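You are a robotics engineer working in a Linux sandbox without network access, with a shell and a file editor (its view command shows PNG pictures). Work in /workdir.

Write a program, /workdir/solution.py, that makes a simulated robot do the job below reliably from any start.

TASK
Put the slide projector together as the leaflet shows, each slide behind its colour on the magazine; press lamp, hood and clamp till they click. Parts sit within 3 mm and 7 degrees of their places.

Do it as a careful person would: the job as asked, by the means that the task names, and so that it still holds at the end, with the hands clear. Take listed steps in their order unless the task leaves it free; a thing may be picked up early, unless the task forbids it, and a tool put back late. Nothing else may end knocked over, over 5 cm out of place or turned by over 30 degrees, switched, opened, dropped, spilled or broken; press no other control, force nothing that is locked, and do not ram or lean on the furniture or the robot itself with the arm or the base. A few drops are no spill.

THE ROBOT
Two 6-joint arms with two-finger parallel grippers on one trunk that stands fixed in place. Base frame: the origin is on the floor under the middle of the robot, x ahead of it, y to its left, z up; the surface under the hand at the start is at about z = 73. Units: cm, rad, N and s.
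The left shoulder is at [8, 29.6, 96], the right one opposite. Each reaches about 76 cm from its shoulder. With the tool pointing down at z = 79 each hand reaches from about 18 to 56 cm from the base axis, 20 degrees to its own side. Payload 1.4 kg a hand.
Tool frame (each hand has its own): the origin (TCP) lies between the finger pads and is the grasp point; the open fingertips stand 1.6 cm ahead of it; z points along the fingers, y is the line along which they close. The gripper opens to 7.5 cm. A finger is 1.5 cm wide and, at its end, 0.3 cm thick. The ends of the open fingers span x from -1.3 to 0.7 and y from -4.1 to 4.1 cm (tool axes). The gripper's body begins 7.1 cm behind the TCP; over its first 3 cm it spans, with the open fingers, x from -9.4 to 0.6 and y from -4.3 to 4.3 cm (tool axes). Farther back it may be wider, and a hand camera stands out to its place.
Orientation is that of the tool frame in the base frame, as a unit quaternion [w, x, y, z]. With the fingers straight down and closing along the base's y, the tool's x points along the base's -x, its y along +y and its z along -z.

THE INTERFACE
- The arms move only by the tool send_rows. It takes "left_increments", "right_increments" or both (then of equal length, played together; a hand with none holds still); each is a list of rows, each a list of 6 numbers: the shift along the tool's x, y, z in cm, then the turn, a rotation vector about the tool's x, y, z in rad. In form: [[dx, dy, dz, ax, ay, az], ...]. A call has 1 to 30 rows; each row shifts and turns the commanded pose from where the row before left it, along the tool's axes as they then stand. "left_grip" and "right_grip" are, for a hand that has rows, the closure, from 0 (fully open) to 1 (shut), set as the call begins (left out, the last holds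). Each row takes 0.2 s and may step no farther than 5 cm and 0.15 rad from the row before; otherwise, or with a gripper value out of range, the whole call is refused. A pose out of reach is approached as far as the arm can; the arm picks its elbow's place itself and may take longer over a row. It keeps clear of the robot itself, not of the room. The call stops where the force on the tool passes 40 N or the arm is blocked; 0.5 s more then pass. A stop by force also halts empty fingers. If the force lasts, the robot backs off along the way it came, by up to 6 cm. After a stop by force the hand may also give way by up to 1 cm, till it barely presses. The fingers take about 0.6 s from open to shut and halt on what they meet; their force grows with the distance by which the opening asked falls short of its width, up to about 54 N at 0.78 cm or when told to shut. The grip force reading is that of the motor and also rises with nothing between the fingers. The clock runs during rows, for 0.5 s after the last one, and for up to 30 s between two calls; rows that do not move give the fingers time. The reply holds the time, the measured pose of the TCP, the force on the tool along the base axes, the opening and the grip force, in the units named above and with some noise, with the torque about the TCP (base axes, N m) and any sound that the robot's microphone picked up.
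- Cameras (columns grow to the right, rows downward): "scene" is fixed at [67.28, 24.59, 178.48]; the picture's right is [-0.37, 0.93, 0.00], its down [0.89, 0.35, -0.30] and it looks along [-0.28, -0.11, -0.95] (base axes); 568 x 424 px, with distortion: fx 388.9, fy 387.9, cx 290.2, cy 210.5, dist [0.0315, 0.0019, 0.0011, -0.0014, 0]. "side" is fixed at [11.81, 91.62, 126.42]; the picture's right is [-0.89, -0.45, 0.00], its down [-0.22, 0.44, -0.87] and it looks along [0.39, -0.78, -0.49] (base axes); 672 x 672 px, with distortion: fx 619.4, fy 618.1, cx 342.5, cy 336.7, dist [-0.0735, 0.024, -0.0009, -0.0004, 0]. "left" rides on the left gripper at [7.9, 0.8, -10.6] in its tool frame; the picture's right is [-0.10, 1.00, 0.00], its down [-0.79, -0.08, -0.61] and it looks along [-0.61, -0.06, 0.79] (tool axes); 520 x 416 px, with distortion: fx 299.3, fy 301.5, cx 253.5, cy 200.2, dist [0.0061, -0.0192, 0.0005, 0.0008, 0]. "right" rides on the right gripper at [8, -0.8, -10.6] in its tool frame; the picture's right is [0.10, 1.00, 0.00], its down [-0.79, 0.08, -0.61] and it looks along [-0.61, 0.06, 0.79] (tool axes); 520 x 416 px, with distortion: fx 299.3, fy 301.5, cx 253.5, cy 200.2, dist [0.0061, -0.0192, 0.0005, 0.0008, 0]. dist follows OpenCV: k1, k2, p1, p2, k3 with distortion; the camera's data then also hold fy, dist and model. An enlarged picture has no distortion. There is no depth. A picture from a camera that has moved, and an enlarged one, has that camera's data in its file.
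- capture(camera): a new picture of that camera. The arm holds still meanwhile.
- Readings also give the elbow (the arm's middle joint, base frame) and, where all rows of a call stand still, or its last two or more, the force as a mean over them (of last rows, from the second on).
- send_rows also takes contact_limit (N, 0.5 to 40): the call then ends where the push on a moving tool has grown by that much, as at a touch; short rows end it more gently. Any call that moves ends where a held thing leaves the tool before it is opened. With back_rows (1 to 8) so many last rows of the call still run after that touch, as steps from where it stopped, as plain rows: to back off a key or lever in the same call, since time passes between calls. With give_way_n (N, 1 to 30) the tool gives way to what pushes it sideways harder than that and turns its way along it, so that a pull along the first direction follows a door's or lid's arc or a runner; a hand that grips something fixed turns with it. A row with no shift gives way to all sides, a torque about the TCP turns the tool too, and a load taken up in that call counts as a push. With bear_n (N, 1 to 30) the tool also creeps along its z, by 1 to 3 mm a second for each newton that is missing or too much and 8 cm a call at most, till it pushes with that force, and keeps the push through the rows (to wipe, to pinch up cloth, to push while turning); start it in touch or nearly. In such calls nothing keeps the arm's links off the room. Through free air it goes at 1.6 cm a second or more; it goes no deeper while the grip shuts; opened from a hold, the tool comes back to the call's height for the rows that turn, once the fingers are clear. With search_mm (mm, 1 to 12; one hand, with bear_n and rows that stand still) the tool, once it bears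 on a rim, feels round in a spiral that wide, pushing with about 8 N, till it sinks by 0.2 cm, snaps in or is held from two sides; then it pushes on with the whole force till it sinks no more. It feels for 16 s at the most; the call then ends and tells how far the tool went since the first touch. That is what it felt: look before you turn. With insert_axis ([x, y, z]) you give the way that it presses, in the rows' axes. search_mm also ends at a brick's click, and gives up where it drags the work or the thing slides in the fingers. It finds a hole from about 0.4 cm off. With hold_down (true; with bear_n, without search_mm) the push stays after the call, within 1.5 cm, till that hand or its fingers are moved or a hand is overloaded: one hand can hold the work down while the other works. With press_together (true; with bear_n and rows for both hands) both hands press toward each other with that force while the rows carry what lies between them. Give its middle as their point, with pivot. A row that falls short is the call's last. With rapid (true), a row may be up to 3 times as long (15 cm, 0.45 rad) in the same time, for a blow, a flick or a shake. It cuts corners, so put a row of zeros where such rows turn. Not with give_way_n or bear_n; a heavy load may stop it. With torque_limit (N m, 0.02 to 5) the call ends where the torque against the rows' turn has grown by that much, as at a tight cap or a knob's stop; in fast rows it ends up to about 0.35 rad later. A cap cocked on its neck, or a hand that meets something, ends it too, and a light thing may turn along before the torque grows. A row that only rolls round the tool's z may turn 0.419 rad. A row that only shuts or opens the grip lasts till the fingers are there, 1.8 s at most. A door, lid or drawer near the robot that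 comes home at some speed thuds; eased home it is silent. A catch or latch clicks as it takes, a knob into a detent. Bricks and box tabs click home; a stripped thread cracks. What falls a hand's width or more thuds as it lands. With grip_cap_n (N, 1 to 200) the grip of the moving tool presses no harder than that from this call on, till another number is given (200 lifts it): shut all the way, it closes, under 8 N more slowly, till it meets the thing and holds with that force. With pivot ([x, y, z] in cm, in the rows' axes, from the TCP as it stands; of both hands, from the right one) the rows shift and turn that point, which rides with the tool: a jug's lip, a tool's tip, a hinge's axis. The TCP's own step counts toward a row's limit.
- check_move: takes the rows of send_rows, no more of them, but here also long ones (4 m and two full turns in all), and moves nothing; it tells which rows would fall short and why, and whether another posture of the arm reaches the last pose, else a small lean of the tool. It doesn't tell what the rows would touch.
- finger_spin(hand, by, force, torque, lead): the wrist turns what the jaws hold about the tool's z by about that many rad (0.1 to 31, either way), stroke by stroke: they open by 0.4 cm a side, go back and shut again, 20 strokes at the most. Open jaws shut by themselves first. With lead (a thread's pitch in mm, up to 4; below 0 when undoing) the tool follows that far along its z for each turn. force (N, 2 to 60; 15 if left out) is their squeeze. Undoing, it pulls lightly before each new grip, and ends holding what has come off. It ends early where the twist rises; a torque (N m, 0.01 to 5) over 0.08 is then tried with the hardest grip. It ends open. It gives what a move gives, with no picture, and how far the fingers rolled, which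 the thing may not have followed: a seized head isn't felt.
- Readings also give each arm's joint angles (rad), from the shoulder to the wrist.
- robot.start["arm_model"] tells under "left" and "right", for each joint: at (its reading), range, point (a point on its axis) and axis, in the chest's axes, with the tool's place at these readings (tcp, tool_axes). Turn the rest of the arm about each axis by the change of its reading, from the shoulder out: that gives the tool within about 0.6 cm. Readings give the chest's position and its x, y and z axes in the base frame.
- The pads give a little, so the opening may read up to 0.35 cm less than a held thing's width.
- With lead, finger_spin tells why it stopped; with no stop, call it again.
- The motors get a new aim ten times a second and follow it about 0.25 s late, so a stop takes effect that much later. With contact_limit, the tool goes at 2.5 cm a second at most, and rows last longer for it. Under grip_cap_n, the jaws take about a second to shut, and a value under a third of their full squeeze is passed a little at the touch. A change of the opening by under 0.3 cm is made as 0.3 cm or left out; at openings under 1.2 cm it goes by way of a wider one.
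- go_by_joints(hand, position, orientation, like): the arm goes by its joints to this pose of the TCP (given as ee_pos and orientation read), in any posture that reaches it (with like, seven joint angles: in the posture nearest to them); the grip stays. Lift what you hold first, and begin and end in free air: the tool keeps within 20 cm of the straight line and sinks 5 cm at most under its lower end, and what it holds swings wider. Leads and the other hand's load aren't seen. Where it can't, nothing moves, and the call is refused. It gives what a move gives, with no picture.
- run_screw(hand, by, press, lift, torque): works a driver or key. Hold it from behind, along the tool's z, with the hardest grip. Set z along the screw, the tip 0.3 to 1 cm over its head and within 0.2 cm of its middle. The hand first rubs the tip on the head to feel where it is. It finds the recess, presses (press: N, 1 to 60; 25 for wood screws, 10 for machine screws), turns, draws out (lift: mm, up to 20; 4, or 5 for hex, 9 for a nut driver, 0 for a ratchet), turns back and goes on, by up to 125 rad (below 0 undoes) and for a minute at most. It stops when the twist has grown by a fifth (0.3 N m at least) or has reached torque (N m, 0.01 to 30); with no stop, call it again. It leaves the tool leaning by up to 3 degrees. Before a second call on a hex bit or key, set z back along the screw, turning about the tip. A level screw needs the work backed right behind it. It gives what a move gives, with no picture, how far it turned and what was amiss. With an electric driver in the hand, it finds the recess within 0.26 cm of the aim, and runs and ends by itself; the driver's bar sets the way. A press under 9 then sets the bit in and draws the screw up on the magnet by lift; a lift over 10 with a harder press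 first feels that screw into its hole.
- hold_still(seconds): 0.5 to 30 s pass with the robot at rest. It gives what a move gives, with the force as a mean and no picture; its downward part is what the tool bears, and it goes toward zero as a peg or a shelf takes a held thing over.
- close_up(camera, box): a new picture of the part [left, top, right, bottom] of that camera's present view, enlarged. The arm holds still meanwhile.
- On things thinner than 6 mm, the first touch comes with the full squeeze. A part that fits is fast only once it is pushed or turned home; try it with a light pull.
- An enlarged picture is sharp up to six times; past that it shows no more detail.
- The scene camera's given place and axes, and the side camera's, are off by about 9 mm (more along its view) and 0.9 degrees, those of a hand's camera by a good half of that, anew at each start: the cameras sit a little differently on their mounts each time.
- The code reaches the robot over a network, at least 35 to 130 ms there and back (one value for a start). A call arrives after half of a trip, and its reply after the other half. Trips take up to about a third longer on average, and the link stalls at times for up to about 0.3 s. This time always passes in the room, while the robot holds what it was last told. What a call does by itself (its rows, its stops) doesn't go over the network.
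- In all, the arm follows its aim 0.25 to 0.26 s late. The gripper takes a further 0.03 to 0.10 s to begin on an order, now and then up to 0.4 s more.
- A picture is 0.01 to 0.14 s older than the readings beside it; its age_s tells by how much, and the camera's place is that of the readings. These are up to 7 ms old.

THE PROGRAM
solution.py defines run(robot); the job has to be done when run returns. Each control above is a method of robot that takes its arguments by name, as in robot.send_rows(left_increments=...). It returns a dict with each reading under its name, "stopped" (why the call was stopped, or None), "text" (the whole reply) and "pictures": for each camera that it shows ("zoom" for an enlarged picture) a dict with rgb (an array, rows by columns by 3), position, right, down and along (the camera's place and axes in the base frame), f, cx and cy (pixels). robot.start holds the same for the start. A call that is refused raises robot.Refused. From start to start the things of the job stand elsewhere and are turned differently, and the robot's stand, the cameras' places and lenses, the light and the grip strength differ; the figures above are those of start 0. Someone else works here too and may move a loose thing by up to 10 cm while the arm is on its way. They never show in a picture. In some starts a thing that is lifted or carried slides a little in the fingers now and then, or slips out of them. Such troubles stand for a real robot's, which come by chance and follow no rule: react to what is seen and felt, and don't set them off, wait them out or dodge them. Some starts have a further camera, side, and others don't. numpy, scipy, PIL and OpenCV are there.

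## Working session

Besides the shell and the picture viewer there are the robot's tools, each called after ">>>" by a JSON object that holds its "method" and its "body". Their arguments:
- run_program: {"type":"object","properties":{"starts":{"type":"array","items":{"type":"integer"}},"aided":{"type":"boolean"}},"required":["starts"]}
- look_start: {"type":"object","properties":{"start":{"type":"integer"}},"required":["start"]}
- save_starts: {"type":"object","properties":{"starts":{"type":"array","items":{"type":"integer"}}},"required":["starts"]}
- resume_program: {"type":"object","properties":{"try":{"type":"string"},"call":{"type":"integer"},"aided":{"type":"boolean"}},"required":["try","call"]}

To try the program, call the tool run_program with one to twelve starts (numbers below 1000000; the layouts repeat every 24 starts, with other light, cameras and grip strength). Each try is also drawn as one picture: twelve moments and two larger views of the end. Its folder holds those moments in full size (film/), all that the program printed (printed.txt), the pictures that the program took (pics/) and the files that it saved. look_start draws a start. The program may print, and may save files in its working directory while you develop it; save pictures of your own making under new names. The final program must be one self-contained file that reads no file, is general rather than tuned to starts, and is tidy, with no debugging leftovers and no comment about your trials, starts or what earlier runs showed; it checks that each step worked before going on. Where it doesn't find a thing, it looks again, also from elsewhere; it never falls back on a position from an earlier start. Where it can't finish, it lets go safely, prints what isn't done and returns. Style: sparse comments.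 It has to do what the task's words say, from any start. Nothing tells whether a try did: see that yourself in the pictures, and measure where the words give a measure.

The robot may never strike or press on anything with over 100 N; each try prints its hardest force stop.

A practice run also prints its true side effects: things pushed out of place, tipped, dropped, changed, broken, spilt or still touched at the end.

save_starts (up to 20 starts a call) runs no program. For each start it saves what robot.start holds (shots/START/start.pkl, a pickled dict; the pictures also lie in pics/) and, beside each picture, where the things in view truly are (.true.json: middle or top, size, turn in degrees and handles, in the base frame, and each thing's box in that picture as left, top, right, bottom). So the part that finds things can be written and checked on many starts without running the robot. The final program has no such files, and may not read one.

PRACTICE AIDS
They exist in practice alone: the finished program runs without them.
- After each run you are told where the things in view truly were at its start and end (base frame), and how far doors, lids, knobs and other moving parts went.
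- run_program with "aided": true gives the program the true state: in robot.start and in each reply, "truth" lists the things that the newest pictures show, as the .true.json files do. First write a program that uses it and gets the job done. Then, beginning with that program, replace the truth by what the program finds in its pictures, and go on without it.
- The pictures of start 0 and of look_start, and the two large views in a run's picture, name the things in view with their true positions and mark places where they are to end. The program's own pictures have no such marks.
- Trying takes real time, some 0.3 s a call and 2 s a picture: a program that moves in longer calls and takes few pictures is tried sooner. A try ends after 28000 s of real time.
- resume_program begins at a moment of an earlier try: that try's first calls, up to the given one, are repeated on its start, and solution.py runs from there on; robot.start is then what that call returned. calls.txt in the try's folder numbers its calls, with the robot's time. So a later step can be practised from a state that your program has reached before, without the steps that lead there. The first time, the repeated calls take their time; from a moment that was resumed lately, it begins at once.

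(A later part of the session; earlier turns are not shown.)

```bash
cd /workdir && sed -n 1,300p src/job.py
```

```text
class Seat:
    """Where a part belongs on its holder, the heights at which to stop and look, where to press it and how much it may be rocked."""

    def __init__(self, holder, place, stops, catch=None, rock=0.27):
        self.holder, self.pose, self.stops, self.catch, self.rock = holder, shift(place), stops, catch, rock


def plate_seat(slot_name):
    return Seat('projector', (SLOTS[slot_name][0], AXIS_Y, AXIS_Z), (2.5,))


SEATS = {
    'lamp': Seat('projector', (SOCKET_X, AXIS_Y, DECK), (1.9,), catch=(0, 0, 6.0)),
    'mirror': plate_seat('mirror'), 'condenser 1': plate_seat('rear'), 'condenser 2': plate_seat('front'), 'filter': plate_seat('filter'),
    'hood': Seat('projector', (HOOD_X, AXIS_Y, DECK), (6.6, 1.2), catch=(0, 0, 8.56)),
    'lens': Seat('projector', (CRADLE_X + LENS_OFFSET, AXIS_Y, AXIS_Z), (2.4,)),
    'clamp': Seat('projector', (CRADLE_X, AXIS_Y, 5.32), (2.6,), catch=(0, 0, 3.68), rock=0.11),
    'magazine': Seat('projector', (*WELL, DECK), (1.2,))}
UNDER_HOOD = list(SEATS)[:5]
WEIGHTS = {'hood': 1.3, 'lens': 1.0, 'magazine': 0.5, 'lamp': 0.3}
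PRESSES = [(6, 0), (11, 0), (15, 0), (19, 0.2), (22, 0.2), (22, 0.5), (26, 0.2), (26, 0.5), (22, 0.75), (22, 1), (30, 0.2), (30, 0.75)]
GRIP, TRIES = 30, 22
SEARCH = [*[(0, 0)] * 3, *circle(0.13, n=4)[[0, 2, 1, 3]], (0, 0), *circle(0.25, n=6)[[1, 4, 2, 5, 0, 3]]]


class Hands(Body):
    """Takes parts, sets them in and presses them home."""

    def __init__(self, robot):
        super().__init__(robot)
        self.failed, self.vain, self.heeded, self.shoves, self.firm, self.eyed = [], [], set(), 0, True, None

    def post_witness(self, worker, point, poses, line, shunned=()):
        """Sets the other hand where its camera sees a point along some line; returns that arm if it could."""
        arm, world = self.other(worker), self.world
        busy = np.array([worker.skeleton(q) for q in [worker.q, *worker.solve(np.array(poses))[0]]])
        scene = [(finger_model(round(worker.opening, 2)), poses[-1]), *world.scene([self.load(worker)])]
        targets = point + np.array(list(product((-1.5, 1.5), (-1.5, 1.5), (0, 1.5))))
        way = lambda eye: unit((point - eye) * [1, 1, 0])

        def cost(eye, T):
            path = np.linspace(arm.solve(T)[0], arm.q, 5, False)
            near = gap(arm.skeleton(path[0]), busy)
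            if near < 15 or any(gap(arm.skeleton(q), busy[0]) < 14 for q in path[1:]):
                return np.inf
            hidden, aslant = self.hidden(eye, targets, [(finger_model(7.5), T), *scene]), 1 - (way(eye) @ unit(line * [1, 1, 0])) ** 2
            return 3 * hidden + 2 * aslant + 0.3 * max(19 - near, 0) + 0.5 * (apart(T, arm.pose)[0] > 12) + sum(3 * (way(eye) @ way(e)) ** 6 for e in shunned)

        T, least = self.vantage(arm, point, (28, 38, 50), (40, 55), cost, (0, 0.5, -0.5))
        if self.sees(arm, point) and cost(arm.camera.pose[:3, 3], arm.pose) < least + 0.3:
            return arm
        return arm if self.visit(arm, T, least, 0) else None

    def heed(self, thing):
        """Raises, once for each, if the last view missed some large thing other than this one."""
        for other in set(self.world.missed) - self.heeded - {thing}:
            self.heeded.add(other)
            raise Missed(other)

    def heed_jump(self, thing, before):
        """Raises, once, if a long part has just been seen far from where it was, so that it is sought as a whole."""
        if thing.kind in LONG and thing not in self.heeded and apart(thing.pose, before)[0] > 1.2:
            self.heeded.add(thing)
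            raise Missed(thing)

    def approach(self, thing, plan):
        """Brings a hand over a thing and plans again on what it sees there, shunning grasps that have failed."""
        grasps = grasps_of(thing.kind)
        bias = np.zeros((2, len(grasps.poses)))
        for name, a, T in self.failed:
            bias[a] += 1.5 * (name == thing.name) * (np.abs(grasps.poses - T)[:, :3] < [0.4, 0.4, 0.4, 1.0]).all((1, 2))
        move = plan(bias)
        if self.eyed == (self.arms[move.a], self.world.looks) and np.isfinite(move.cost):
            return move
        for _ in range(3):
            arm, before = self.arms[move.a] if np.isfinite(move.cost) else None, thing.pose
            if arm:
                bias[move.a, move.g] -= 0.5
                self.hover(thing, move)
            if not any(f.good or (f.fair and (n or thing.parent)) for n, f in enumerate(islice(self.views_of(thing), 2))):
                raise Lost(thing)
            self.heed_jump(thing, before)
            move = plan(bias)
            if np.isfinite(move.cost) and self.arms[move.a] is arm:
                return move
            if not np.isfinite(move.cost) and not arm:
                break
        raise Trouble(f'there is no way to take the {thing.name}')

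    def hover(self, thing, move):
        """Brings a hand to the top of its way down to a grasp; returns that way."""
        arm, (T, opening) = self.arms[move.a], move.first.tool(move.a, move.g)
        way = self.clear_above(arm, raised(T, BACK_OFF * way_out(T)), opening)[::-1]
        self.failed.append((thing.name, move.a, move.first.grasps.poses[move.g]))
        distance, angle = apart(arm.pose, way[0])
        if distance > 2 or angle > 0.15:
            self.travel(arm, way[0], max(opening, 4.0))
        self.failed.pop()
        return way

    def close_on(self, thing, move, force):
        """Goes down on a thing and shuts the fingers; returns the tool's pose in the thing's frame."""
        arm, station = self.arms[move.a], move.first
        (T, opening), width = station.tool(move.a, move.g), station.grasps.widths[move.g]
        way, skew, before = way_out(T), station.skews[station.best[move.a, move.g]], thing.pose
        down = self.hover(thing, move)
        self.failed.append((thing.name, move.a, station.grasps.poses[move.g]))
        self.move(arm, [*down, raised(T, 2.8 * way)], steady=True, opening=opening)
        result = self.inspect(arm, thing)
        if result.count > 60 and result.support < 0.25:
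            raise Lost(thing)
        self.heed(thing)
        self.heed_jump(thing, before)
        change = thing.pose @ inv(before)
        if thing.kind in ROUND:
            change = shift(thing.centre) @ frame(Rot.align_vectors(*[P[:3, :3] @ ROUND[thing.kind] for P in (thing.pose, before)])[0].as_matrix()) @ shift(-apply(before, thing.model.centre))
        if apart(change @ T, T)[0] > 1.2:
            self.eyed = arm, self.world.looks
            raise Shifted(f'the {thing.name} has moved')
        T = change @ T
        self.move(arm, [raised(T, 2.2 * way), T], 0.4, steady=True, lag=0.6)
        if apart(arm.pose, T)[0] > 0.22:
            self.move(arm, [T], steady=True, lag=0.6)
        if apart(arm.pose, T)[0] > 0.45:
            raise Trouble(f'the fingers met something at the {thing.name}')
        if (apply(T, HULL)[:, 2] - self.world.level(T[:3, 3])).min() < (0.3 if thing.kind in LABELS else 0.15):
            self.feel(arm, raised(T, -0.3 * EZ))
        self.grip(arm, 0, grip_cap_n=force)
        for _ in range(3):
            if skew and arm.opening > width + 0.1:
                self.grip(arm, min(arm.opening + 0.6, 7.5))
                self.grip(arm, 0)
        if not -0.5 < arm.opening - width < (0.04 if thing.parent and width < 1 else min(0.3 + 2 * abs(skew), 1.5)) or arm.opening < 0.5 * width:
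            self.grip(arm, min(max(opening, arm.opening + 0.6), 7.5))
            raise Trouble(f'the fingers did not close on the {thing.name}')
        self.failed.pop()
        off = inv(arm.pose) @ T
        return station.grasps.poses[move.g] @ inv(shift(off[0, 3], 0, off[2, 3]) @ turn(EY, rotvec(off)[1]))

    def pick(self, thing, move):
        """Takes and lifts a part; tells whether it lies square in the fingers."""
        arm, skew = self.arms[move.a], move.first.skews[move.first.best[move.a, move.g]]
        grasp, holder = self.close_on(thing, move, GRIP), thing.parent
        self.world.taken_from[thing.name] = thing.pose
        pose, excess = arm.pose @ inv(grasp), max(arm.opening + 0.05 - move.first.grasps.widths[move.g], 0)
        tips, rest = apply(arm.pose, [0, 0, 0.7]), np.clip(excess / 2.2, 0, abs(skew))
        pose = shift(tips) @ turn(EZ, -np.sign(skew) * rest) @ shift(-tips) @ pose
        cov = both(arm.pose) @ spread([0.1, 0.03, 0.1], [1.2, 2, 1.2]) @ both(arm.pose).T + spread([0.3, 0.3, 0.1], [2, 2, 2 + 30 * rest]) * bool(skew)
        self.world.put(thing.name, pose, carry(tips, pose[:3, 3]) @ cov @ carry(tips, pose[:3, 3]).T, arm)
        arm.width, arm.aim, start = arm.opening, bent(arm, arm.aim, -WEIGHTS.get(thing.kind, 0) * EZ), arm.pose
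        self.move(arm, [raised(start, 2.2 * EZ)], 0.8)
        if holder and holder not in self.heeded:
            if self.world.measure(self.look(arm, thing.centre, 9), arm.camera, holder).false:
                self.heeded.add(holder)
                self.move(arm, [start], 0.4)
                self.open_and_leave(arm, thing, holder)
                raise Trouble(f'the {thing.name} takes the {holder.name} along')
        self.move(arm, self.clear_above(arm, arm.pose, arm.opening))
        return excess < 0.3

    def shove(self, thing, stroke):
        """Pushes or draws a part along with the fingertips, till they slide off it at the most; it then has to be found anew."""
        arm, (T, opening), last = self.arms[stroke.a], stroke.first.tool(stroke.a, 0), unit(stroke.way[-1] - stroke.way[-2])
        self.move(arm, [*self.hover(thing, stroke), raised(T, 0.8 * bool(stroke.force) * EZ)], steady=True, opening=opening)
        for way in stroke.way:
            self.send(arm, paced([arm.aim, pushing(arm, raised(T, way), stroke.force * (0.4 * way.any() * last - EZ))], 0.45))
            if arm.pose[2, 3] < T[2, 3] - 0.9:
                break
        self.relax(arm)
        thing.local, T = stroke.second.pose, raised(arm.pose, (T[2, 3] + 1 - arm.pose[2, 3]) * EZ if stroke.force else -1.5 * last)
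        self.move(arm, [T, *self.clear_above(arm, arm.true(within_reach(arm, raised(T, 4 * EZ))), opening)], 0.8)
        self.world.forget(thing)

    def set_in(self, arm, thing, move, slack):
        """Lowers a held part into a station under the eye of both cameras, feeling about if it meets a rim."""
        world, station, holder = self.world, move.second, move.second.holder
        pose, inverted = station.poses[station.best[move.a, move.g]], thing.inverted
        relative = inv(holder.pose) @ pose if holder else pose
        target = lambda: holder.pose @ relative if holder else relative
        tool = lambda height, aside=(0, 0): raised(target(), [*aside, height]) @ inv(thing.local)
        height = lambda: thing.pose[2, 3] - target()[2, 3]
        stage = self.clear_above(arm, tool(station.stops[0] + 1), arm.opening)
        self.travel(arm, stage[-1])
        post = lambda *shunned: self.post_witness(arm, apply(target(), thing.model.centre) + station.stops[-1] * EZ, stage[::-1] + [tool(0)], tool(0)[:3, 1], shunned)
        witness = post()

        def watch():
            since = world.looks
            unseen = lambda: holder and max(t.seen for t in (holder, *world.riders(holder.parent or holder))) <= since
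            for eye in (arm, witness) if witness else (arm,):
                self.inspect(eye, thing, (thing.centre + apply(target(), thing.model.centre)) / 2)
                if eye is arm:
                    self.heed(thing)
            if not witness or unseen():
                self.inspect_from_above(thing)
            if unseen():
                self.firm &= holder not in self.heeded
                self.heeded.add(holder)
                raise Missed(holder)
            if thing.inverted != inverted:
                raise Shifted(f'the {thing.name} is the other way up')
            if clearance(tool(0.2), hand_at(arm.opening), TIGHT - 0.2, world.scene([thing]))[0] < 0 or arm.solve(tool(0))[1] < 0:
                raise Shifted(f'the {thing.name} has slid in the fingers')
            if not holder and clearance(raised(target(), 0.7 * EZ), thing.model.skin(0.8), 0.25, world.scene([thing]))[0] < 0:
                raise Shifted(f'the place for the {thing.name} is no longer free')

        def sink(rim, floor, aside):
            step = np.clip(arm.read[2, 3] - pushing(arm, arm.pose, -4 * EZ)[2, 3], 0.9, 1.5)
            while True:
                self.feel(arm, tool(max(rim - step, floor - 0.5), aside))
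                if floor + slack < height() > rim - step + 0.4:
                    self.bear(arm, tool(height(), aside), 5.0)
                if height() < floor + slack or height() > rim - 0.25:
                    return height() < floor + slack
                rim = height()

        watch()
        self.move(arm, self.clear_above(arm, tool(station.stops[0] + 1), arm.opening)[::-1], 2.0)
        for stop, floor in zip(station.stops, [*station.stops[1:], 0]):
            for n, aside in enumerate(SEARCH if holder else SEARCH[:1]):
                self.move(arm, [raised(arm.pose, max(stop - height(), 0) * EZ), tool(stop, aside)], 0.8, steady=True)
                if n in (2, 7):
                    world.filter.loosen(thing, world.upset(thing))
                    watch()
                    witness = post(self.other(arm).camera.pose[:3, 3])
                watch()
                for _ in range(3):
                    if np.linalg.norm((thing.pose @ inv(thing.local) - tool(stop, aside))[:2, 3]) > (0.09 if holder else 0.3):
                        self.move(arm, [tool(stop, aside)], steady=True)
                if sink(stop - 0.5, floor, aside) or not holder:
                    break
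            else:
                raise Misfit(f'the {thing.name} does not go in')
        return target()

    def open_and_leave(self, arm, thing=None, holder=None):
        arm.aim = bent(arm, arm.aim, WEIGHTS.get(thing and thing.kind, 0) * EZ)
        self.relax(arm)
        self.grip(arm, min(arm.opening + 0.1 + 2 * DROP_GAP, 7.5))
        if thing:
            lever = carry(thing.centre, thing.pose[:3, 3])
            self.world.hand_over(thing, holder, lever @ spread(0.1, 2) @ lever.T)
        T = raised(arm.pose, BACK_OFF * way_out(arm.pose))
        self.feel(arm, raised(arm.pose, 1.8 * way_out(arm.pose)))
        self.move(arm, self.clear_above(arm, T, arm.opening))

    def press(self, thing, seat):
        """Presses a part home with shut fingertips, harder and harder and against the way that it leans; tells whether it clicked."""
        world, clicks = self.world, self.clicks
        point = lambda: apply(world[seat.holder].pose @ seat.pose, seat.catch)
        lean = lambda: apply(thing.pose, seat.catch) - point()
        T = np.array([on_tips(np.zeros(3), [heading(arm, point())], np.arange(0, 53, 7.5), range(-105, 106, 15)) for arm in self.arms])
        cost = np.array([ease(arm, raised(P, point()), 3) + 2 * np.arccos(-0.999 * P[:, 2, 2]) + 0.01 * gap(arm.pose[:3, 3], point()) for arm, P in zip(self.arms, T)])
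        cost[clearance(raised(T, point() + 0.3 * EZ), hand_at(0), ROOM, world.scene([thing])).reshape(2, -1) <= 0] = np.inf
        if not np.isfinite(cost.min()):
            raise Trouble(f'there is no way to press the {thing.name}')
        a, k = cheapest(cost + sum(0.8 * (np.abs(T - tried).max((2, 3)) < 0.5) for tried in self.vain))
        arm, tips, slant, push = self.arms[a], inv(T[a, k])[:3, 3], np.zeros(3), np.zeros(3)
        tool = lambda height: raised(T[a, k], point() + lean() * [0.5, 0.5, 1] - T[a, k, :3, 2] * [0.5, 0.5, 0] + height * EZ)
        self.vain.append(T[a, k])
        self.travel(arm, self.clear_above(arm, tool(2), 3.0)[-1], 3.0)
        witness = self.post_witness(arm, point(), [tool(0)], world[seat.holder].pose[:3, 1])
        self.inspect(arm, thing)
        self.move(arm, [tool(2), tool(0.7)], steady=True, opening=0)
        self.inspect(arm, thing)
        self.move(arm, [tool(0.6)], steady=True)
        with suppress(Trouble):
            self.feel(arm, tool(0))
            for force, share in PRESSES:
                wanting = np.clip(push + arm.force, -5, 5) * [0.35, 0.35, 0.8] * push.any()
                aim, push = bent(arm, arm.aim, force * (slant - EZ) - push + wanting, tips), force * (slant - EZ)
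                ring = [bent(arm, aim, way, tips) for way in lift(circle(force * share * seat.rock, n=12), 0)]
                aims = paced([arm.aim, aim, *ring, ring[0], aim], 0.5)
                self.send(arm, aims + shaken(arm, [aim] * 5, [1.2, 1.2, 1.2, 0.8, 0]))
                world.filter.loosen(thing, spread([0.02, 0.02, 0.1], [2.5, 2.5, 0]))
                if self.clicks > clicks or arm.force[2] > 35 or np.linalg.norm((apply(arm.pose, tips) - point())[:2]) > 1.1:
                    break
                if witness and self.inspect(witness, thing).fair:
                    slant = np.clip(slant - 0.25 * lean() * [1, 1, 0], -0.25, 0.25)
        self.relax(arm)
        self.move(arm, [raised(arm.pose, EZ), *self.clear_above(arm, tool(3), 3.0)], opening=3.0)
        return self.clicks > clicks

    def withdraw(self, arm):
        """Takes a hand up and out of whatever it is near."""
        with suppress(Trouble):
            if self.room(arm, [arm.pose], arm.opening)[0] < SAFE:
                way = 2.5 * EZ if self.load(arm) else BACK_OFF * way_out(arm.pose)
                self.relax(arm)
                self.move(arm, self.clear_above(arm, arm.true(within_reach(arm, raised(arm.pose, way))), arm.opening), 0.8)


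class Job(Hands):
    """Works through the leaflet's steps, checking each."""

    def __init__(self, robot):
        super().__init__(robot)
        self.seats, self.done, self.clicked, self.pulls = dict(SEATS), set(), set(), 0
```

```bash
cd /workdir && sed -n 300,545p src/job.py
```

```text
        self.seats, self.done, self.clicked, self.pulls = dict(SEATS), set(), set(), 0

    def survey(self):
        self.world.take_stock(self.overview(), self.done)

    def keep_bearings(self, doubtful):
        """Learns an arm's errors anew if in doubt, or when its camera keeps seeing large things where they should not be."""
        for arm in self.arms:
            if (doubtful or arm.camera.surprises > 2.8) and not self.load(arm):
                self.survey()
                self.get_bearings(arm)

    def locate(self, name):
        world = self.world
        if name not in world.things:
            self.survey()
        if name not in world.things and not self.search(name, lift(np.array(list(product((34, 50, 66), range(-40, 61, 20)))), TOP)):
            raise Stuck(f'the {name} is nowhere to be seen')
        return world[name]

    def goal(self, thing):
        seat = self.seats[thing.name]
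        holder = self.world[seat.holder]
        poses = [holder.pose @ seat.pose @ S for S in ALIKE[thing.kind]]
        if thing.kind in LABELS:
            extra = [0.5 * (S[0, 0] < 0) + 25 * ((S[2, 2] < 0) != thing.inverted) for S in ALIKE[thing.kind]]
        elif thing.kind in ('mirror', 'filter'):
            extra = [0.5 * (S[0, 0] < 0) + 3 * (S[2, 2] < 0.5) * (thing.pose[2, 2] > 0.9) for S in ALIKE[thing.kind]]
        else:
            extra = [0.1 * apart(T, thing.pose)[1] for T in poses]
        return Station(thing.kind, poses, DROP_GAP, extra, holder, seat.stops)

    def bring_near(self, hardness):
        """Pulls the projector by its gate to where the hands can work on it."""
        world, projector = self.world, self.world['projector']
        step = plan_pull(world, self.done, hardness) if self.pulls < 4 or np.isinf(hardness()) else None
        if step is None:
            return
        self.pulls += 1
        end = projector.pose[:3, 3] + step
        move = self.approach(projector, lambda bias: plan_haul(world, step, bias))
        if np.linalg.norm(projector.pose[:3, 3] + step - end) > 1:
            return
        arm = self.arms[move.a]
        self.close_on(projector, move, 50)
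        # Pulled off its middle, the projector turns in the fingers; the wrist turns against that.
        start, force = arm.pose, 10.0
        way = np.array([*step, 0, 0, -0.004 * np.cross(start[:3, 3] - projector.centre, step)[2]])
        with suppress(Trouble):
            self.send(arm, paced([arm.aim, *[pushing(arm, moved(start, s * way), force * unit(step)) for s in np.linspace(0, 1, 6)]], 0.7))
            while (rest := (step - (arm.pose - start)[:3, 3]) @ unit(step)) > 0.8 and force < 32 and -arm.force @ unit(step) < 22:
                force += np.clip(2.5 * rest, 1.5, 5)
                self.send(arm, paced([arm.aim, pushing(arm, moved(start, way), force * unit(step))], 0.7))
        projector.local, slipped = raised(projector.pose, (arm.pose - start)[:3, 3] * [1, 1, 0]), arm.opening < 0.4
        world.filter.loosen(projector, spread([0.6, 0.6, 0], [0, 0, 4]))
        self.open_and_leave(arm)
        if slipped or sum(f.good for f in islice(self.views_of(projector), 2)) < 2:
            self.survey()

    def deliver(self, thing):
        """Takes a held part to its seat, or to a rest from which it can be taken better."""
        self.inspect(thing.parent, thing)
        arm, seat, goal = thing.parent, self.seats[thing.name], self.goal(thing)
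        move = plan_place(self.world, thing, goal, self.firm)
        if not np.isfinite(move.cost):
            raise Stuck(f'there is no way to put the {thing.name} down')
        clicks = self.clicks
        pose = self.set_in(arm, thing, move, 0.7 if seat.catch and move.second is goal else 0.3)
        self.open_and_leave(arm, thing, move.second.holder)
        if move.second.holder:
            lever = carry(apply(pose, thing.model.centre), pose[:3, 3])
            play = spread([0.06, 0.06, 0.2 if seat.catch else 0.06], 1.5) if move.second is goal else spread([0.2, 0.2, 0.06], 5)
            self.world.put(thing.name, pose, lever @ play @ lever.T, move.second.holder)
        if self.clicks > clicks and move.second is goal:
            self.clicked.add(thing.name)

    def misfit(self, thing):
        """How far a part is from its seat: sideways and in height in cm, and in angle."""
        seat = self.seats[thing.name]
        goal = self.world[seat.holder].pose @ seat.pose
        off = thing.centre - apply(goal, thing.model.centre)
        angle = min(apart(thing.pose, goal @ S)[1] for S in ALIKE[thing.kind])
        if thing.kind in ROUND:
            angle = np.arccos(np.clip((thing.pose[:3, :3] @ ROUND[thing.kind]) @ goal[:3, :3] @ ROUND[thing.kind], -1, 1))
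        return np.array([np.linalg.norm(off[:2]), abs(off[2]), np.degrees(angle)])

    def in_seat(self, thing, proud=0.0):
        """Looks at a part until two views show it in its seat, or all the views there are have been tried."""
        within = lambda: (self.misfit(thing) < [0.3, 0.3 + proud, 1.8 if proud and thing.kind == 'hood' else 7]).all()
        if self.misfit(thing)[0] > 1.0:
            return False
        votes = 0
        for result in self.views_of(thing):
            votes += 1 if result.fair else -int(result.count > 100)
            if votes >= 2 and within():
                return True
        if votes < 1:
            raise Lost(thing)
        return within()

    def secure(self, thing):
        """Tells whether a part sits as it should, pressing it home if it has a catch."""
        seat = self.seats[thing.name]
        for _ in range(2):
            if seat.catch and thing.name not in self.clicked:
                if not self.in_seat(thing, 0.6):
                    return False
                if self.press(thing, seat):
                    self.clicked.add(thing.name)
        return (not seat.catch or thing.name in self.clicked) and self.in_seat(thing)

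    def advance(self, name):
        """One step toward seating a part; true once it has been seen in its seat."""
        thing = self.locate(name)
        if not isinstance(thing.parent, Arm):
            if self.secure(thing):
                if not thing.parent:
                    self.world.hand_over(thing, self.world[self.seats[name].holder], BLUR)
                return True
            for load in filter(None, map(self.load, self.arms)):
                self.firm = False
                self.deliver(load)
            plan = lambda bias: plan_pick(self.world, thing, self.goal(thing), bias, self.shoves)
            self.bring_near(lambda: plan(0).cost)
            move = self.approach(thing, plan)
            if isinstance(move, Stroke):
                self.shoves += 1
                return self.shove(thing, move)
            self.clicked.discard(name)
            self.firm = self.pick(thing, move)
        self.deliver(thing)
        return False

    def attempt(self, step, doubtful=False):
        """Takes a step and recovers from what goes wrong; tells whether the step reported success."""
        try:
            self.keep_bearings(doubtful)
            return step()
        except Trouble as trouble:
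            print(trouble)
            self.recover(trouble)
            return False

    def fit_parts(self):
        """Fits, in the leaflet's order, each part that has not been seen in its seat or has been missed there since."""
        tries = Counter()
        while name := next((name for name in self.seats if name not in self.done), None):
            if not tries[name]:
                self.vain, self.heeded, self.shoves = [], set(), 0
            tries[name] += 1
            if tries[name] > TRIES:
                raise Stuck(f'the {name} could not be fitted')
            if tries[name] % 5 == 0:
                self.done.discard(self.seats[name].holder)
            if self.attempt(lambda: self.advance(name), tries[name] % 8 == 0):
                self.done.add(name)

    def recover(self, trouble):
        for arm in self.arms:
            self.withdraw(arm)
        if isinstance(trouble, Missed):
            self.done.discard(trouble.thing.name)
        if isinstance(trouble, Lost) and (thing := trouble.thing).name != 'projector':
            self.world.forget(thing)
            with suppress(Trouble):
                if thing.parent or self.world.on_deck(thing.centre) or not self.search(thing.name):
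                    self.world.refuted.append((thing.name, thing.centre))
        elif isinstance(trouble, (Misfit, NoWay)) and any(map(self.load, self.arms)):
            self.firm = False
        elif not isinstance(trouble, Shifted):
            with suppress(Trouble):
                self.survey()

    def read_labels(self, strict):
        """Gives each slide the slot behind the label of its colour; if strict, doubts the magazine's place unless all colours are there."""
        magazine, costs = self.world['magazine'], np.zeros((len(SLIDE_SLOTS), len(LABELS)))
        spots = lambda xs, z: apply(magazine.pose, [[(x + d, -2.85, z + d) for d in (-0.2, 0, 0.2)] for x in xs])
        expected = np.array([SHADES[PAINTS[c]] - SHADES[PAINTS['beige']] for c in LABELS])
        eyes, read = [], np.zeros(len(SLIDE_SLOTS), bool)
        for _ in range(4):
            labels, scene = spots(SLIDE_SLOTS, 1.6), self.world.scene()
            cost = lambda eye, T: 4 * (unit(eye - labels[3, 1]) @ magazine.pose[:3, 1]) + 4 * self.hidden(eye, labels[:, 1], scene) + sum(gap(eye, e) < 10 for e in eyes)
            if not (arm := self.go_and_see(labels[3, 1], (22, 32, 45), (35, 50, 60), cost)):
                continue
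            view = self.look(arm, labels[3, 1], 8)
            eyes.append(view.eye)
            if self.world.observe(view, arm.camera, magazine).good:
                colour = lambda P: np.median(shades(sample(view.rgb, view.project(P))), -2)
                seen = colour(spots(SLIDE_SLOTS, 1.6)) - colour(apply(magazine.pose, [(x, -2.85, 1.6) for x in SLIDE_SLOTS[1:] - 0.75]))
                clear = np.array([not self.hidden(view.eye, P, self.world.scene(hands=True)) for P in spots(SLIDE_SLOTS, 1.6)])
                costs += clear[:, None] * np.linalg.norm((seen[:, None] - expected) * [0.5, 1, 1], axis=2)
                read |= clear
            slots, colours = linear_sum_assignment(costs)
            if read.all() and (colours == costs.argmin(1)).all():
                break
        if read.sum() < len(read) - 1:
            raise Trouble('the labels are not all in sight')
        if strict and (colours != costs.argmin(1))[read].any():
            raise Lost(magazine)
        self.seats |= {LABELS[c]: Seat('magazine', (SLIDE_SLOTS[k], 0, 2.875), (2.7,)) for k, c in zip(slots, colours)}
        return True

    def assemble(self):
        self.locate('projector')
        for arm in self.arms:
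            with suppress(Trouble):
                self.get_bearings(arm)
        for strict in (True, False, False, False):
            self.fit_parts()
            if self.attempt(lambda: self.read_labels(strict)):
                break
        else:
            raise Stuck('the labels cannot be read')
        self.fit_parts()
        for name in list(self.seats)[len(UNDER_HOOD):]:
            self.done.remove(name)
            self.fit_parts()

    def finish(self):
        """Puts down whatever is still held and takes the hands away."""
        for arm in self.arms:
            if thing := self.load(arm):
                with suppress(Trouble):
                    move = plan_rest(self.world, thing)
                    if np.isfinite(move.cost):
                        self.set_in(arm, thing, move, 0.3)
                with suppress(Trouble):
                    drop = apply(thing.pose, thing.model.points)[:, 2].min() - self.world.level(thing.centre)
                    self.move(arm, [raised(arm.pose, -max(drop, 0.1) * EZ)], 0.5, contact_limit=8)
                with suppress(Trouble):
                    self.open_and_leave(arm, thing)
            self.withdraw(arm)
            with suppress(Trouble):
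                self.park(arm)


def run(robot):
    job = Job(robot)
    try:
        job.assemble()
    except (Stuck, Trouble) as reason:
        print(reason)
    finally:
        job.finish()
        left = [name for name in (*SEATS, *LABELS) if name not in job.done]
        print('Not done: ' + ', '.join(left) if left else 'The projector is put together.')
```

```bash
cd /workdir && sed -n 1,200p src/plan.py
```

```text
DOWN = np.diag([-1.0, 1, -1])


def hand_points():
    """Points on the hand: place at zero opening, the side of the finger they move with, and the room they need."""
    out = []
    for z in [*np.arange(1.55, -3, -0.38), *np.arange(-3.5, -7, -0.9)]:
        back, thick = np.interp(-z, [-1.55, 5.3], [-0.6, -9.4]), np.interp(-z, [-1.55, 1.1, 5.3], [0.3, 0.8, 2.4])
        for x in np.linspace(0.7, back, int((0.7 - back) / (0.4 if z > -3 else 1.0)) + 2):
            room = 0.13 + 0.06 * max(-z, 0)
            out += [(x, s * y, z, s, room) for s in SIGNS for y in (max(-0.03 * z, 0), thick)]
    out += [(x, y, z, 0, 0.7) for x in np.linspace(-9.4, 0.7, 6) for y in np.linspace(-4.3, 4.3, 6) for z in (-7.1, -9)]
    out += [(x - 4.4, y, z, 0, 0.9) for z, r in ((-11, 3.2), (-13.5, 3.2), (-16, 4), (-18.5, 4.2), (-21, 4.2), (-25, 4)) for x, y in circle(r, n=10)]
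    out += [(x, 0, -12.4, 0, 1.2) for x in (0, 2, 4, 6)] + [(-9.3, y, -11, 0, 0.7) for y in (-1.6, 1.6)]
    out += [(8.7 + x, y, -12.1 + z, 0, 0.6) for x, z in circle(1.5, n=4) for y in (-1.8, 0, 1.8)]
    out = np.array(out)
    out = out[bunched(out[:, :3] + np.outer(out[:, 3], 9 * EY))]
    return out[:, :3], out[:, 3], out[:, 4]


HAND, FINGER_SIDE, ROOM = hand_points()
PAD = (FINGER_SIDE != 0) & (np.abs(HAND[:, 1]) < 0.06) & (HAND[:, 2] > -1.5)
HULL = HAND[ConvexHull(HAND).vertices]
TIPS = np.array([(x, y, 1.5) for x in (-0.3, 0.5) for y in (-0.1, 0.1)])
TIGHT, SWAY = 0.5 * ROOM - 0.05, 0.02 * np.maximum(-HAND[:, 2], 0)


def hand_at(opening):
    return HAND + np.outer(FINGER_SIDE * opening / 2, EY)


def clearance(T, points, room, scene, limit=0.3):
    """For each pose, the least distance from the table and from the things that its points keep beyond their room; exact up to limit."""
    T, fill = np.float32(T).reshape(-1, 4, 4), np.minimum(np.arange(-(-len(points) // BUNCH) * BUNCH), len(points) - 1).reshape(-1, BUNCH)
    points, room = np.float32(points)[fill], np.broadcast_to(np.float32(room), len(points))[fill]
    middle = (points.min(1) + points.max(1)) / 2
    size = (np.linalg.norm(points - middle[:, None], axis=2) + room).max(1) + limit
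    centres, least = middle @ T[:, :3, :3].transpose(0, 2, 1) + T[:, None, :3, 3], np.full(len(T), limit, np.float32)
    i, j = np.nonzero(centres[..., 2] < TOP + size)
    np.minimum.at(least, i, ((points[j] @ T[i, 2, :3, None])[..., 0] + T[i, 2, 3:] - TOP - room[j]).min(1))
    i, j = np.nonzero((centres[..., 2] < TOP + 14 + size) & (least > -1)[:, None])
    low, high = (centres[i, j] - size[j, None]).T.copy(), (centres[i, j] + size[j, None]).T.copy()
    for model, pose in scene:
        corners = apply(pose, model.corners)
        k = np.flatnonzero(np.all([(high[n] > corners[:, n].min()) & (low[n] < corners[:, n].max()) for n in range(3)], 0))
        if len(k):
            gaps = model.distance(apply(inv(pose), centres[i[k], j[k]]))
            k = k[(gaps < size[j[k]] + 0.1) & (least[i[k]] > -0.1)]
            local = np.float32(inv(pose)) @ T[i[k]]
            P = points[j[k]] @ local[:, :3, :3].transpose(0, 2, 1) + local[:, None, :3, 3]
            np.minimum.at(least, i[k], (model.distance(P) - room[j[k]]).min(1))
    return least


def raised(T, way):
    out = T.copy()
    out[..., :3, 3] += way
    return out


def leaning(yaw, tilt=0.0):
    """Fingers pointing down, then leant toward a heading, with the camera behind them."""
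    return rot(EZ, yaw) @ rot(EY, -tilt) @ DOWN


def heading(arm, point):
    x, y = (point - arm.kin.base)[:2]
    return np.arctan2(y, x)


def reach_to(arm, point):
    return np.linalg.norm((point - arm.kin.base)[..., :2], axis=-1)


def on_tips(point, yaws, tilts, rolls):
    """Tool poses whose shut fingertips rest on a point."""
    turns = [leaning(yaw, tilt) @ rot(EZ, roll) for yaw, tilt, roll in product(yaws, np.radians(tilts), np.radians(rolls))]
    return np.array([frame(R, point - R @ np.average(TIPS, 0, np.exp(-TIPS @ R[2] / 0.1))) for R in turns])


def way_out(T):
    """The direction in which open fingers leave a part: between straight up and straight back."""
    y, z = T[..., :3, 1], T[..., :3, 2]
    return unit(EZ - y * y[..., 2:] - z)


class Grasps:
    """The ways of holding one kind of part: tool poses in the part's frame, with width and cost."""

    def __init__(self, poses, widths, costs):
        self.poses, self.widths, self.costs = map(np.array, (poses, widths, costs))

    @classmethod
    def around(cls, model, families):
        """Each family is a closing axis, a width, points on the part, spots on the pads that meet them, and a cost."""
        poses, widths, costs = [], [], []
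        for axis, width, anchors, spots, cost in families:
            first = np.cross(axis, EZ if abs(axis[2]) < 0.5 else EX)
            zs = [rot(axis, a) @ first for a in np.radians(np.arange(0, 360, 7.5))]
            R = np.array([np.column_stack([np.cross(s * axis, z), s * axis, z]) for z in zs for s in SIGNS])
            for x, z, least, dearer in spots:
                T = np.array([frame(r, anchor - r @ [x, 0, z]) for anchor in anchors for r in R])
                gaps = model.distance(hand_at(width + 0.3) @ T[:, :3, :3].transpose(0, 2, 1) + T[:, None, :3, 3])
                touch = np.minimum(*[(gaps[:, PAD & (FINGER_SIDE == s)] < 0.28).sum(1) for s in SIGNS])
                good = ((gaps - np.where(FINGER_SIDE, 0.05, ROOM)).min(1) > 0) & (touch >= least)
                lever = np.linalg.norm(np.cross(T[:, :3, 3] + z * T[:, :3, 2] - model.centre, axis)[:, :2], axis=1)
                poses.append(T[good])
                widths.append(np.full(good.sum(), width))
                costs.append((cost + dearer + 2.0 / np.maximum(touch, 1) + 0.04 * lever)[good])
        return cls(*map(np.concatenate, (poses, widths, costs)))


FULL, TIP = [(-0.2, 0.75, 5, 0)], [(0.05, 1.1, 3, 0.4)]


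def plate_grasps(thickness, inset, edge_cost, bite=0.15):
    ring = [(0, y, z) for y in (-inset, 0, inset) for z in (-inset, 0, inset) if y or z]
    along, spots = (-1.6, -0.8, 0, 0.8, 1.6), FULL + TIP + [(x, 1.55 - bite, 1, 0.6) for x in (0.7 - bite, bite - 0.6)]
    return [(EX, thickness, ring, FULL, 0), (EY, 5.0, [(0, 0, v) for v in along], spots, edge_cost), (EZ, 5.0, [(0, v, 0) for v in along], spots, edge_cost)]


def spins(axis, count):
    return [turn(axis, 2 * np.pi * k / count) for k in range(count)]


FAMILIES = {
    'lamp': [(EY, 2.2, [(0, 0, z) for z in (2.6, 3.2, 3.8, 4.5)], FULL + TIP, 0), (EZ, 6.0, [(0, 0, 3.0)], FULL + TIP, 1.0)],
    'mirror': plate_grasps(0.6, 1.6, 0.6), 'filter': plate_grasps(0.4, 1.6, 0.6), 'condenser': plate_grasps(0.78, 2.0, 0),
    **{c: plate_grasps(0.3, 1.65, 1.5, 0.07) for c in LABELS},
    'hood': [(EY, 2.9, [(x, 0, z) for x in (-4.1, -3, -1.8, -0.5, 1, 2.2) for z in (7.7, 8.05)], FULL + TIP, 0),
             (EZ, 6.8, [(s * 5.7, t * 2.8, 3.4) for s in SIGNS for t in SIGNS], FULL, 0.5), (EX, 0.25, [(-6.475, y, 1.2) for y in (-1.2, 1.2)], FULL, 1),
             (EY, 0.25, [(x, s * 3.565, 1.2) for x in (-3, 0, 3) for s in SIGNS], FULL, 0.5)],
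    'lens': [(EY, 3.82, [(x, 0, 0) for x in (-1.6, -1, -0.5, 0, 0.4)], FULL + TIP, 0), (EY, 4.36, [(2.7, 0, 0)], FULL + TIP, 0.7),
             (EY, 4.3, [(3.3, 0, 0), (-3.2, 0, 0)], FULL + TIP, 1.5)],
    'clamp': [(EY, 5.26, [(x, 0, z) for x in (-0.6, 0, 0.6) for z in (0.9, 1.6, 2.3, 3.0)], FULL, 0),
              *[(EY, 0.68, [(x, s * 2.29, z) for x in (-0.6, 0.6) for z in (0.9, 1.7)], FULL + TIP, 1) for s in SIGNS],
              (EZ, 0.63, [(x, y, 3.365) for x in (-0.6, 0.6) for y in (-1, 0, 1)], FULL + TIP, 1),
              (EZ, 3.68, [(x, s * 2.29, 1.84) for x in (-0.5, 0.5) for s in SIGNS], FULL, 1),
              (EX, 2.4, [(0, y, 3.1) for y in (-2.15, 0, 2.15)], FULL + TIP, 0.5)],
    'magazine': [(EY, 5.67, [(x, 0, 1.7) for x in (-4, -2, 0, 2, 4)], FULL, 0), (EX, 0.32, [(-5.5, y, 1.8) for y in (-0.6, 0.6)], FULL, 1.5),
                 (EY, 5.67, [(x, 0, 0.9) for x in (0, 2, 4)], FULL, 0.5), (EZ, 2.6, [(x, s * 2.0, 1.3) for x in (0.75, 3.75) for s in SIGNS], FULL, 0.5),
                 *[(EY, 0.9, [(x, s * 2.38, 1.6) for x in (-2.25, -0.75, 0.75, 2.25)], FULL, 0.7) for s in SIGNS]],
    'projector': [(EX, 0.8, [(GATE_X, AXIS_Y + y, 8.7) for y in (-2.4, -1.2, 0, 1.2, 2.4)], FULL, 0),
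                  (EY, 6.4, [(GATE_X, AXIS_Y, 6.2)], FULL, 1.5), (EY, 6.4, [(GATE_X, AXIS_Y, 8.2)], FULL, 2.0)]}
SQUARE = [a @ b for a in spins(EX, 4) for b in spins(EZ, 2)]
ALIKE = {'lamp': spins(EZ, 36), 'lens': spins(EX, 36), 'mirror': spins(EX, 4), 'filter': SQUARE, 'condenser': SQUARE, 'clamp': spins(EZ, 2),
         'hood': [np.eye(4)], 'magazine': [np.eye(4)], **{c: [a @ b for a in spins(EX, 2) for b in spins(EZ, 2)] for c in LABELS}}
ROUND = {'lamp': EZ, 'lens': EX}
STANDS = {'lamp': [turn(EY, np.pi / 2)], 'lens': [np.eye(4)], 'hood': spins(EY, 4), 'magazine': spins(EY, 4)[::3],
          'condenser': [*spins(EX, 4), *spins(EY, 4)[1::2]], 'clamp': spins(EY, 4), **{c: spins(EY, 4)[1::2] for c in ('mirror', 'filter', *LABELS)}}
HOLDERS = [(tray, (x, HOLDER_Y, BOARD + 2.5), half, 1.9) for tray, slots in (('optics tray', OPTICS_HOLDERS), ('slide tray', SLIDE_HOLDERS)) for x, half in slots]
HOLDERS += [('projector', (x, AXIS_Y, AXIS_Z), half, 2.5) for x, half in SLOTS.values()]
PICK_GAP, DROP_GAP, BACK_OFF, REGRASP = 0.45, 0.28, 5.0, 2.5


@lru_cache(None)
def grasps_of(kind):
    return Grasps.around(MODELS[kind], FAMILIES[kind])


def ease(arm, T, lift):
    """The cost of working at tool poses: infinite out of reach, least upright and well within it."""
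    q, spare, free = arm.solve(T)
    cost = np.full(len(T), np.inf)
    k = np.flatnonzero((spare > 0.5) & (free > 0.06))
    for way in (lift * EZ, BACK_OFF * way_out(T[k])) if len(k) else ():
        _, more_spare, more_free = arm.solve(raised(T[k], way))
        spare[k], free[k] = np.minimum(spare[k], more_spare + 0.3), np.minimum(free[k], more_free + 0.02)
    tips = T[:, :2, 3:] + T[:, :2, :3] @ np.array([arm.kin.wrist, (10, 0, -12), (0, 0, 1.5)]).T - arm.kin.base[:2, None]
    k = (spare > 0.5) & (free > 0.06) & (tips[:, 0, 0] > 8) & (np.linalg.norm(tips, axis=1) > [15, 13, 16]).all(1)
    cost[k] = (np.maximum(1.2 - spare / 3, 0) ** 2 + np.maximum(1 - free / 0.25, 0) ** 2 + 2.0 * (1 + T[:, 2, 2]) ** 2 + 0.5 * (1 + T[:, 2, 2]))[k]
    return cost


class Station:
    """Like poses of a part at one place, with the cost of each grasp there, by arm, in the best of them."""

    def __init__(self, kind, poses, gaps=PICK_GAP, extra=0.0, holder=None, stops=(1.0,), skews=0.0):
        self.model, self.poses, self.holder, self.stops = MODELS[kind], np.array(poses), holder, stops
        self.gaps, self.extra, self.skews = [np.broadcast_to(x, len(poses)) for x in (gaps, extra, skews)]

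    def estimate(self, arms, grasps):
        """Costs by arm, pose and grasp, with nothing in the way but the table."""
        T = (self.poses[:, None] @ grasps.poses).reshape(-1, 4, 4)
        cost, k = np.full((len(arms), len(T)), np.inf), np.flatnonzero(T[:, 2, 2] < -0.3)
        k = k[(T[k, 2, :3] @ HULL.T).min(1) + T[k, 2, 3] > TOP - 0.15]
        cost[:, k] = [ease(arm, T[k], max(self.stops[0] + 1, 3)) for arm in arms] if len(k) else 0
        return cost.reshape(len(arms), len(self.poses), -1) + self.extra[:, None]

    def rate(self, arms, scene, grasps, itself=(), first_room=ROOM):
        """Costs among the things; the first grasp, if it is the present hold, may be granted less room."""
        T = (self.poses[:, None] @ grasps.poses).reshape(-1, 4, 4)
        opening = np.minimum(grasps.widths + 2 * self.gaps[:, None], 7.5).ravel()
        cost, shut = self.estimate(arms, grasps).reshape(len(arms), -1), np.tile(grasps.widths, len(self.poses))
        first = (np.arange(len(T)) % len(grasps.poses) == 0) & (first_room is not ROOM)
        groups = lambda widths: [(width, room, np.flatnonzero(which & (widths == width) & np.isfinite(cost).any(0)))
                                 for which, room in ((first, first_room), (~first, ROOM)) for width in np.unique(widths[which])]
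        for width, room, k in groups(shut):
```

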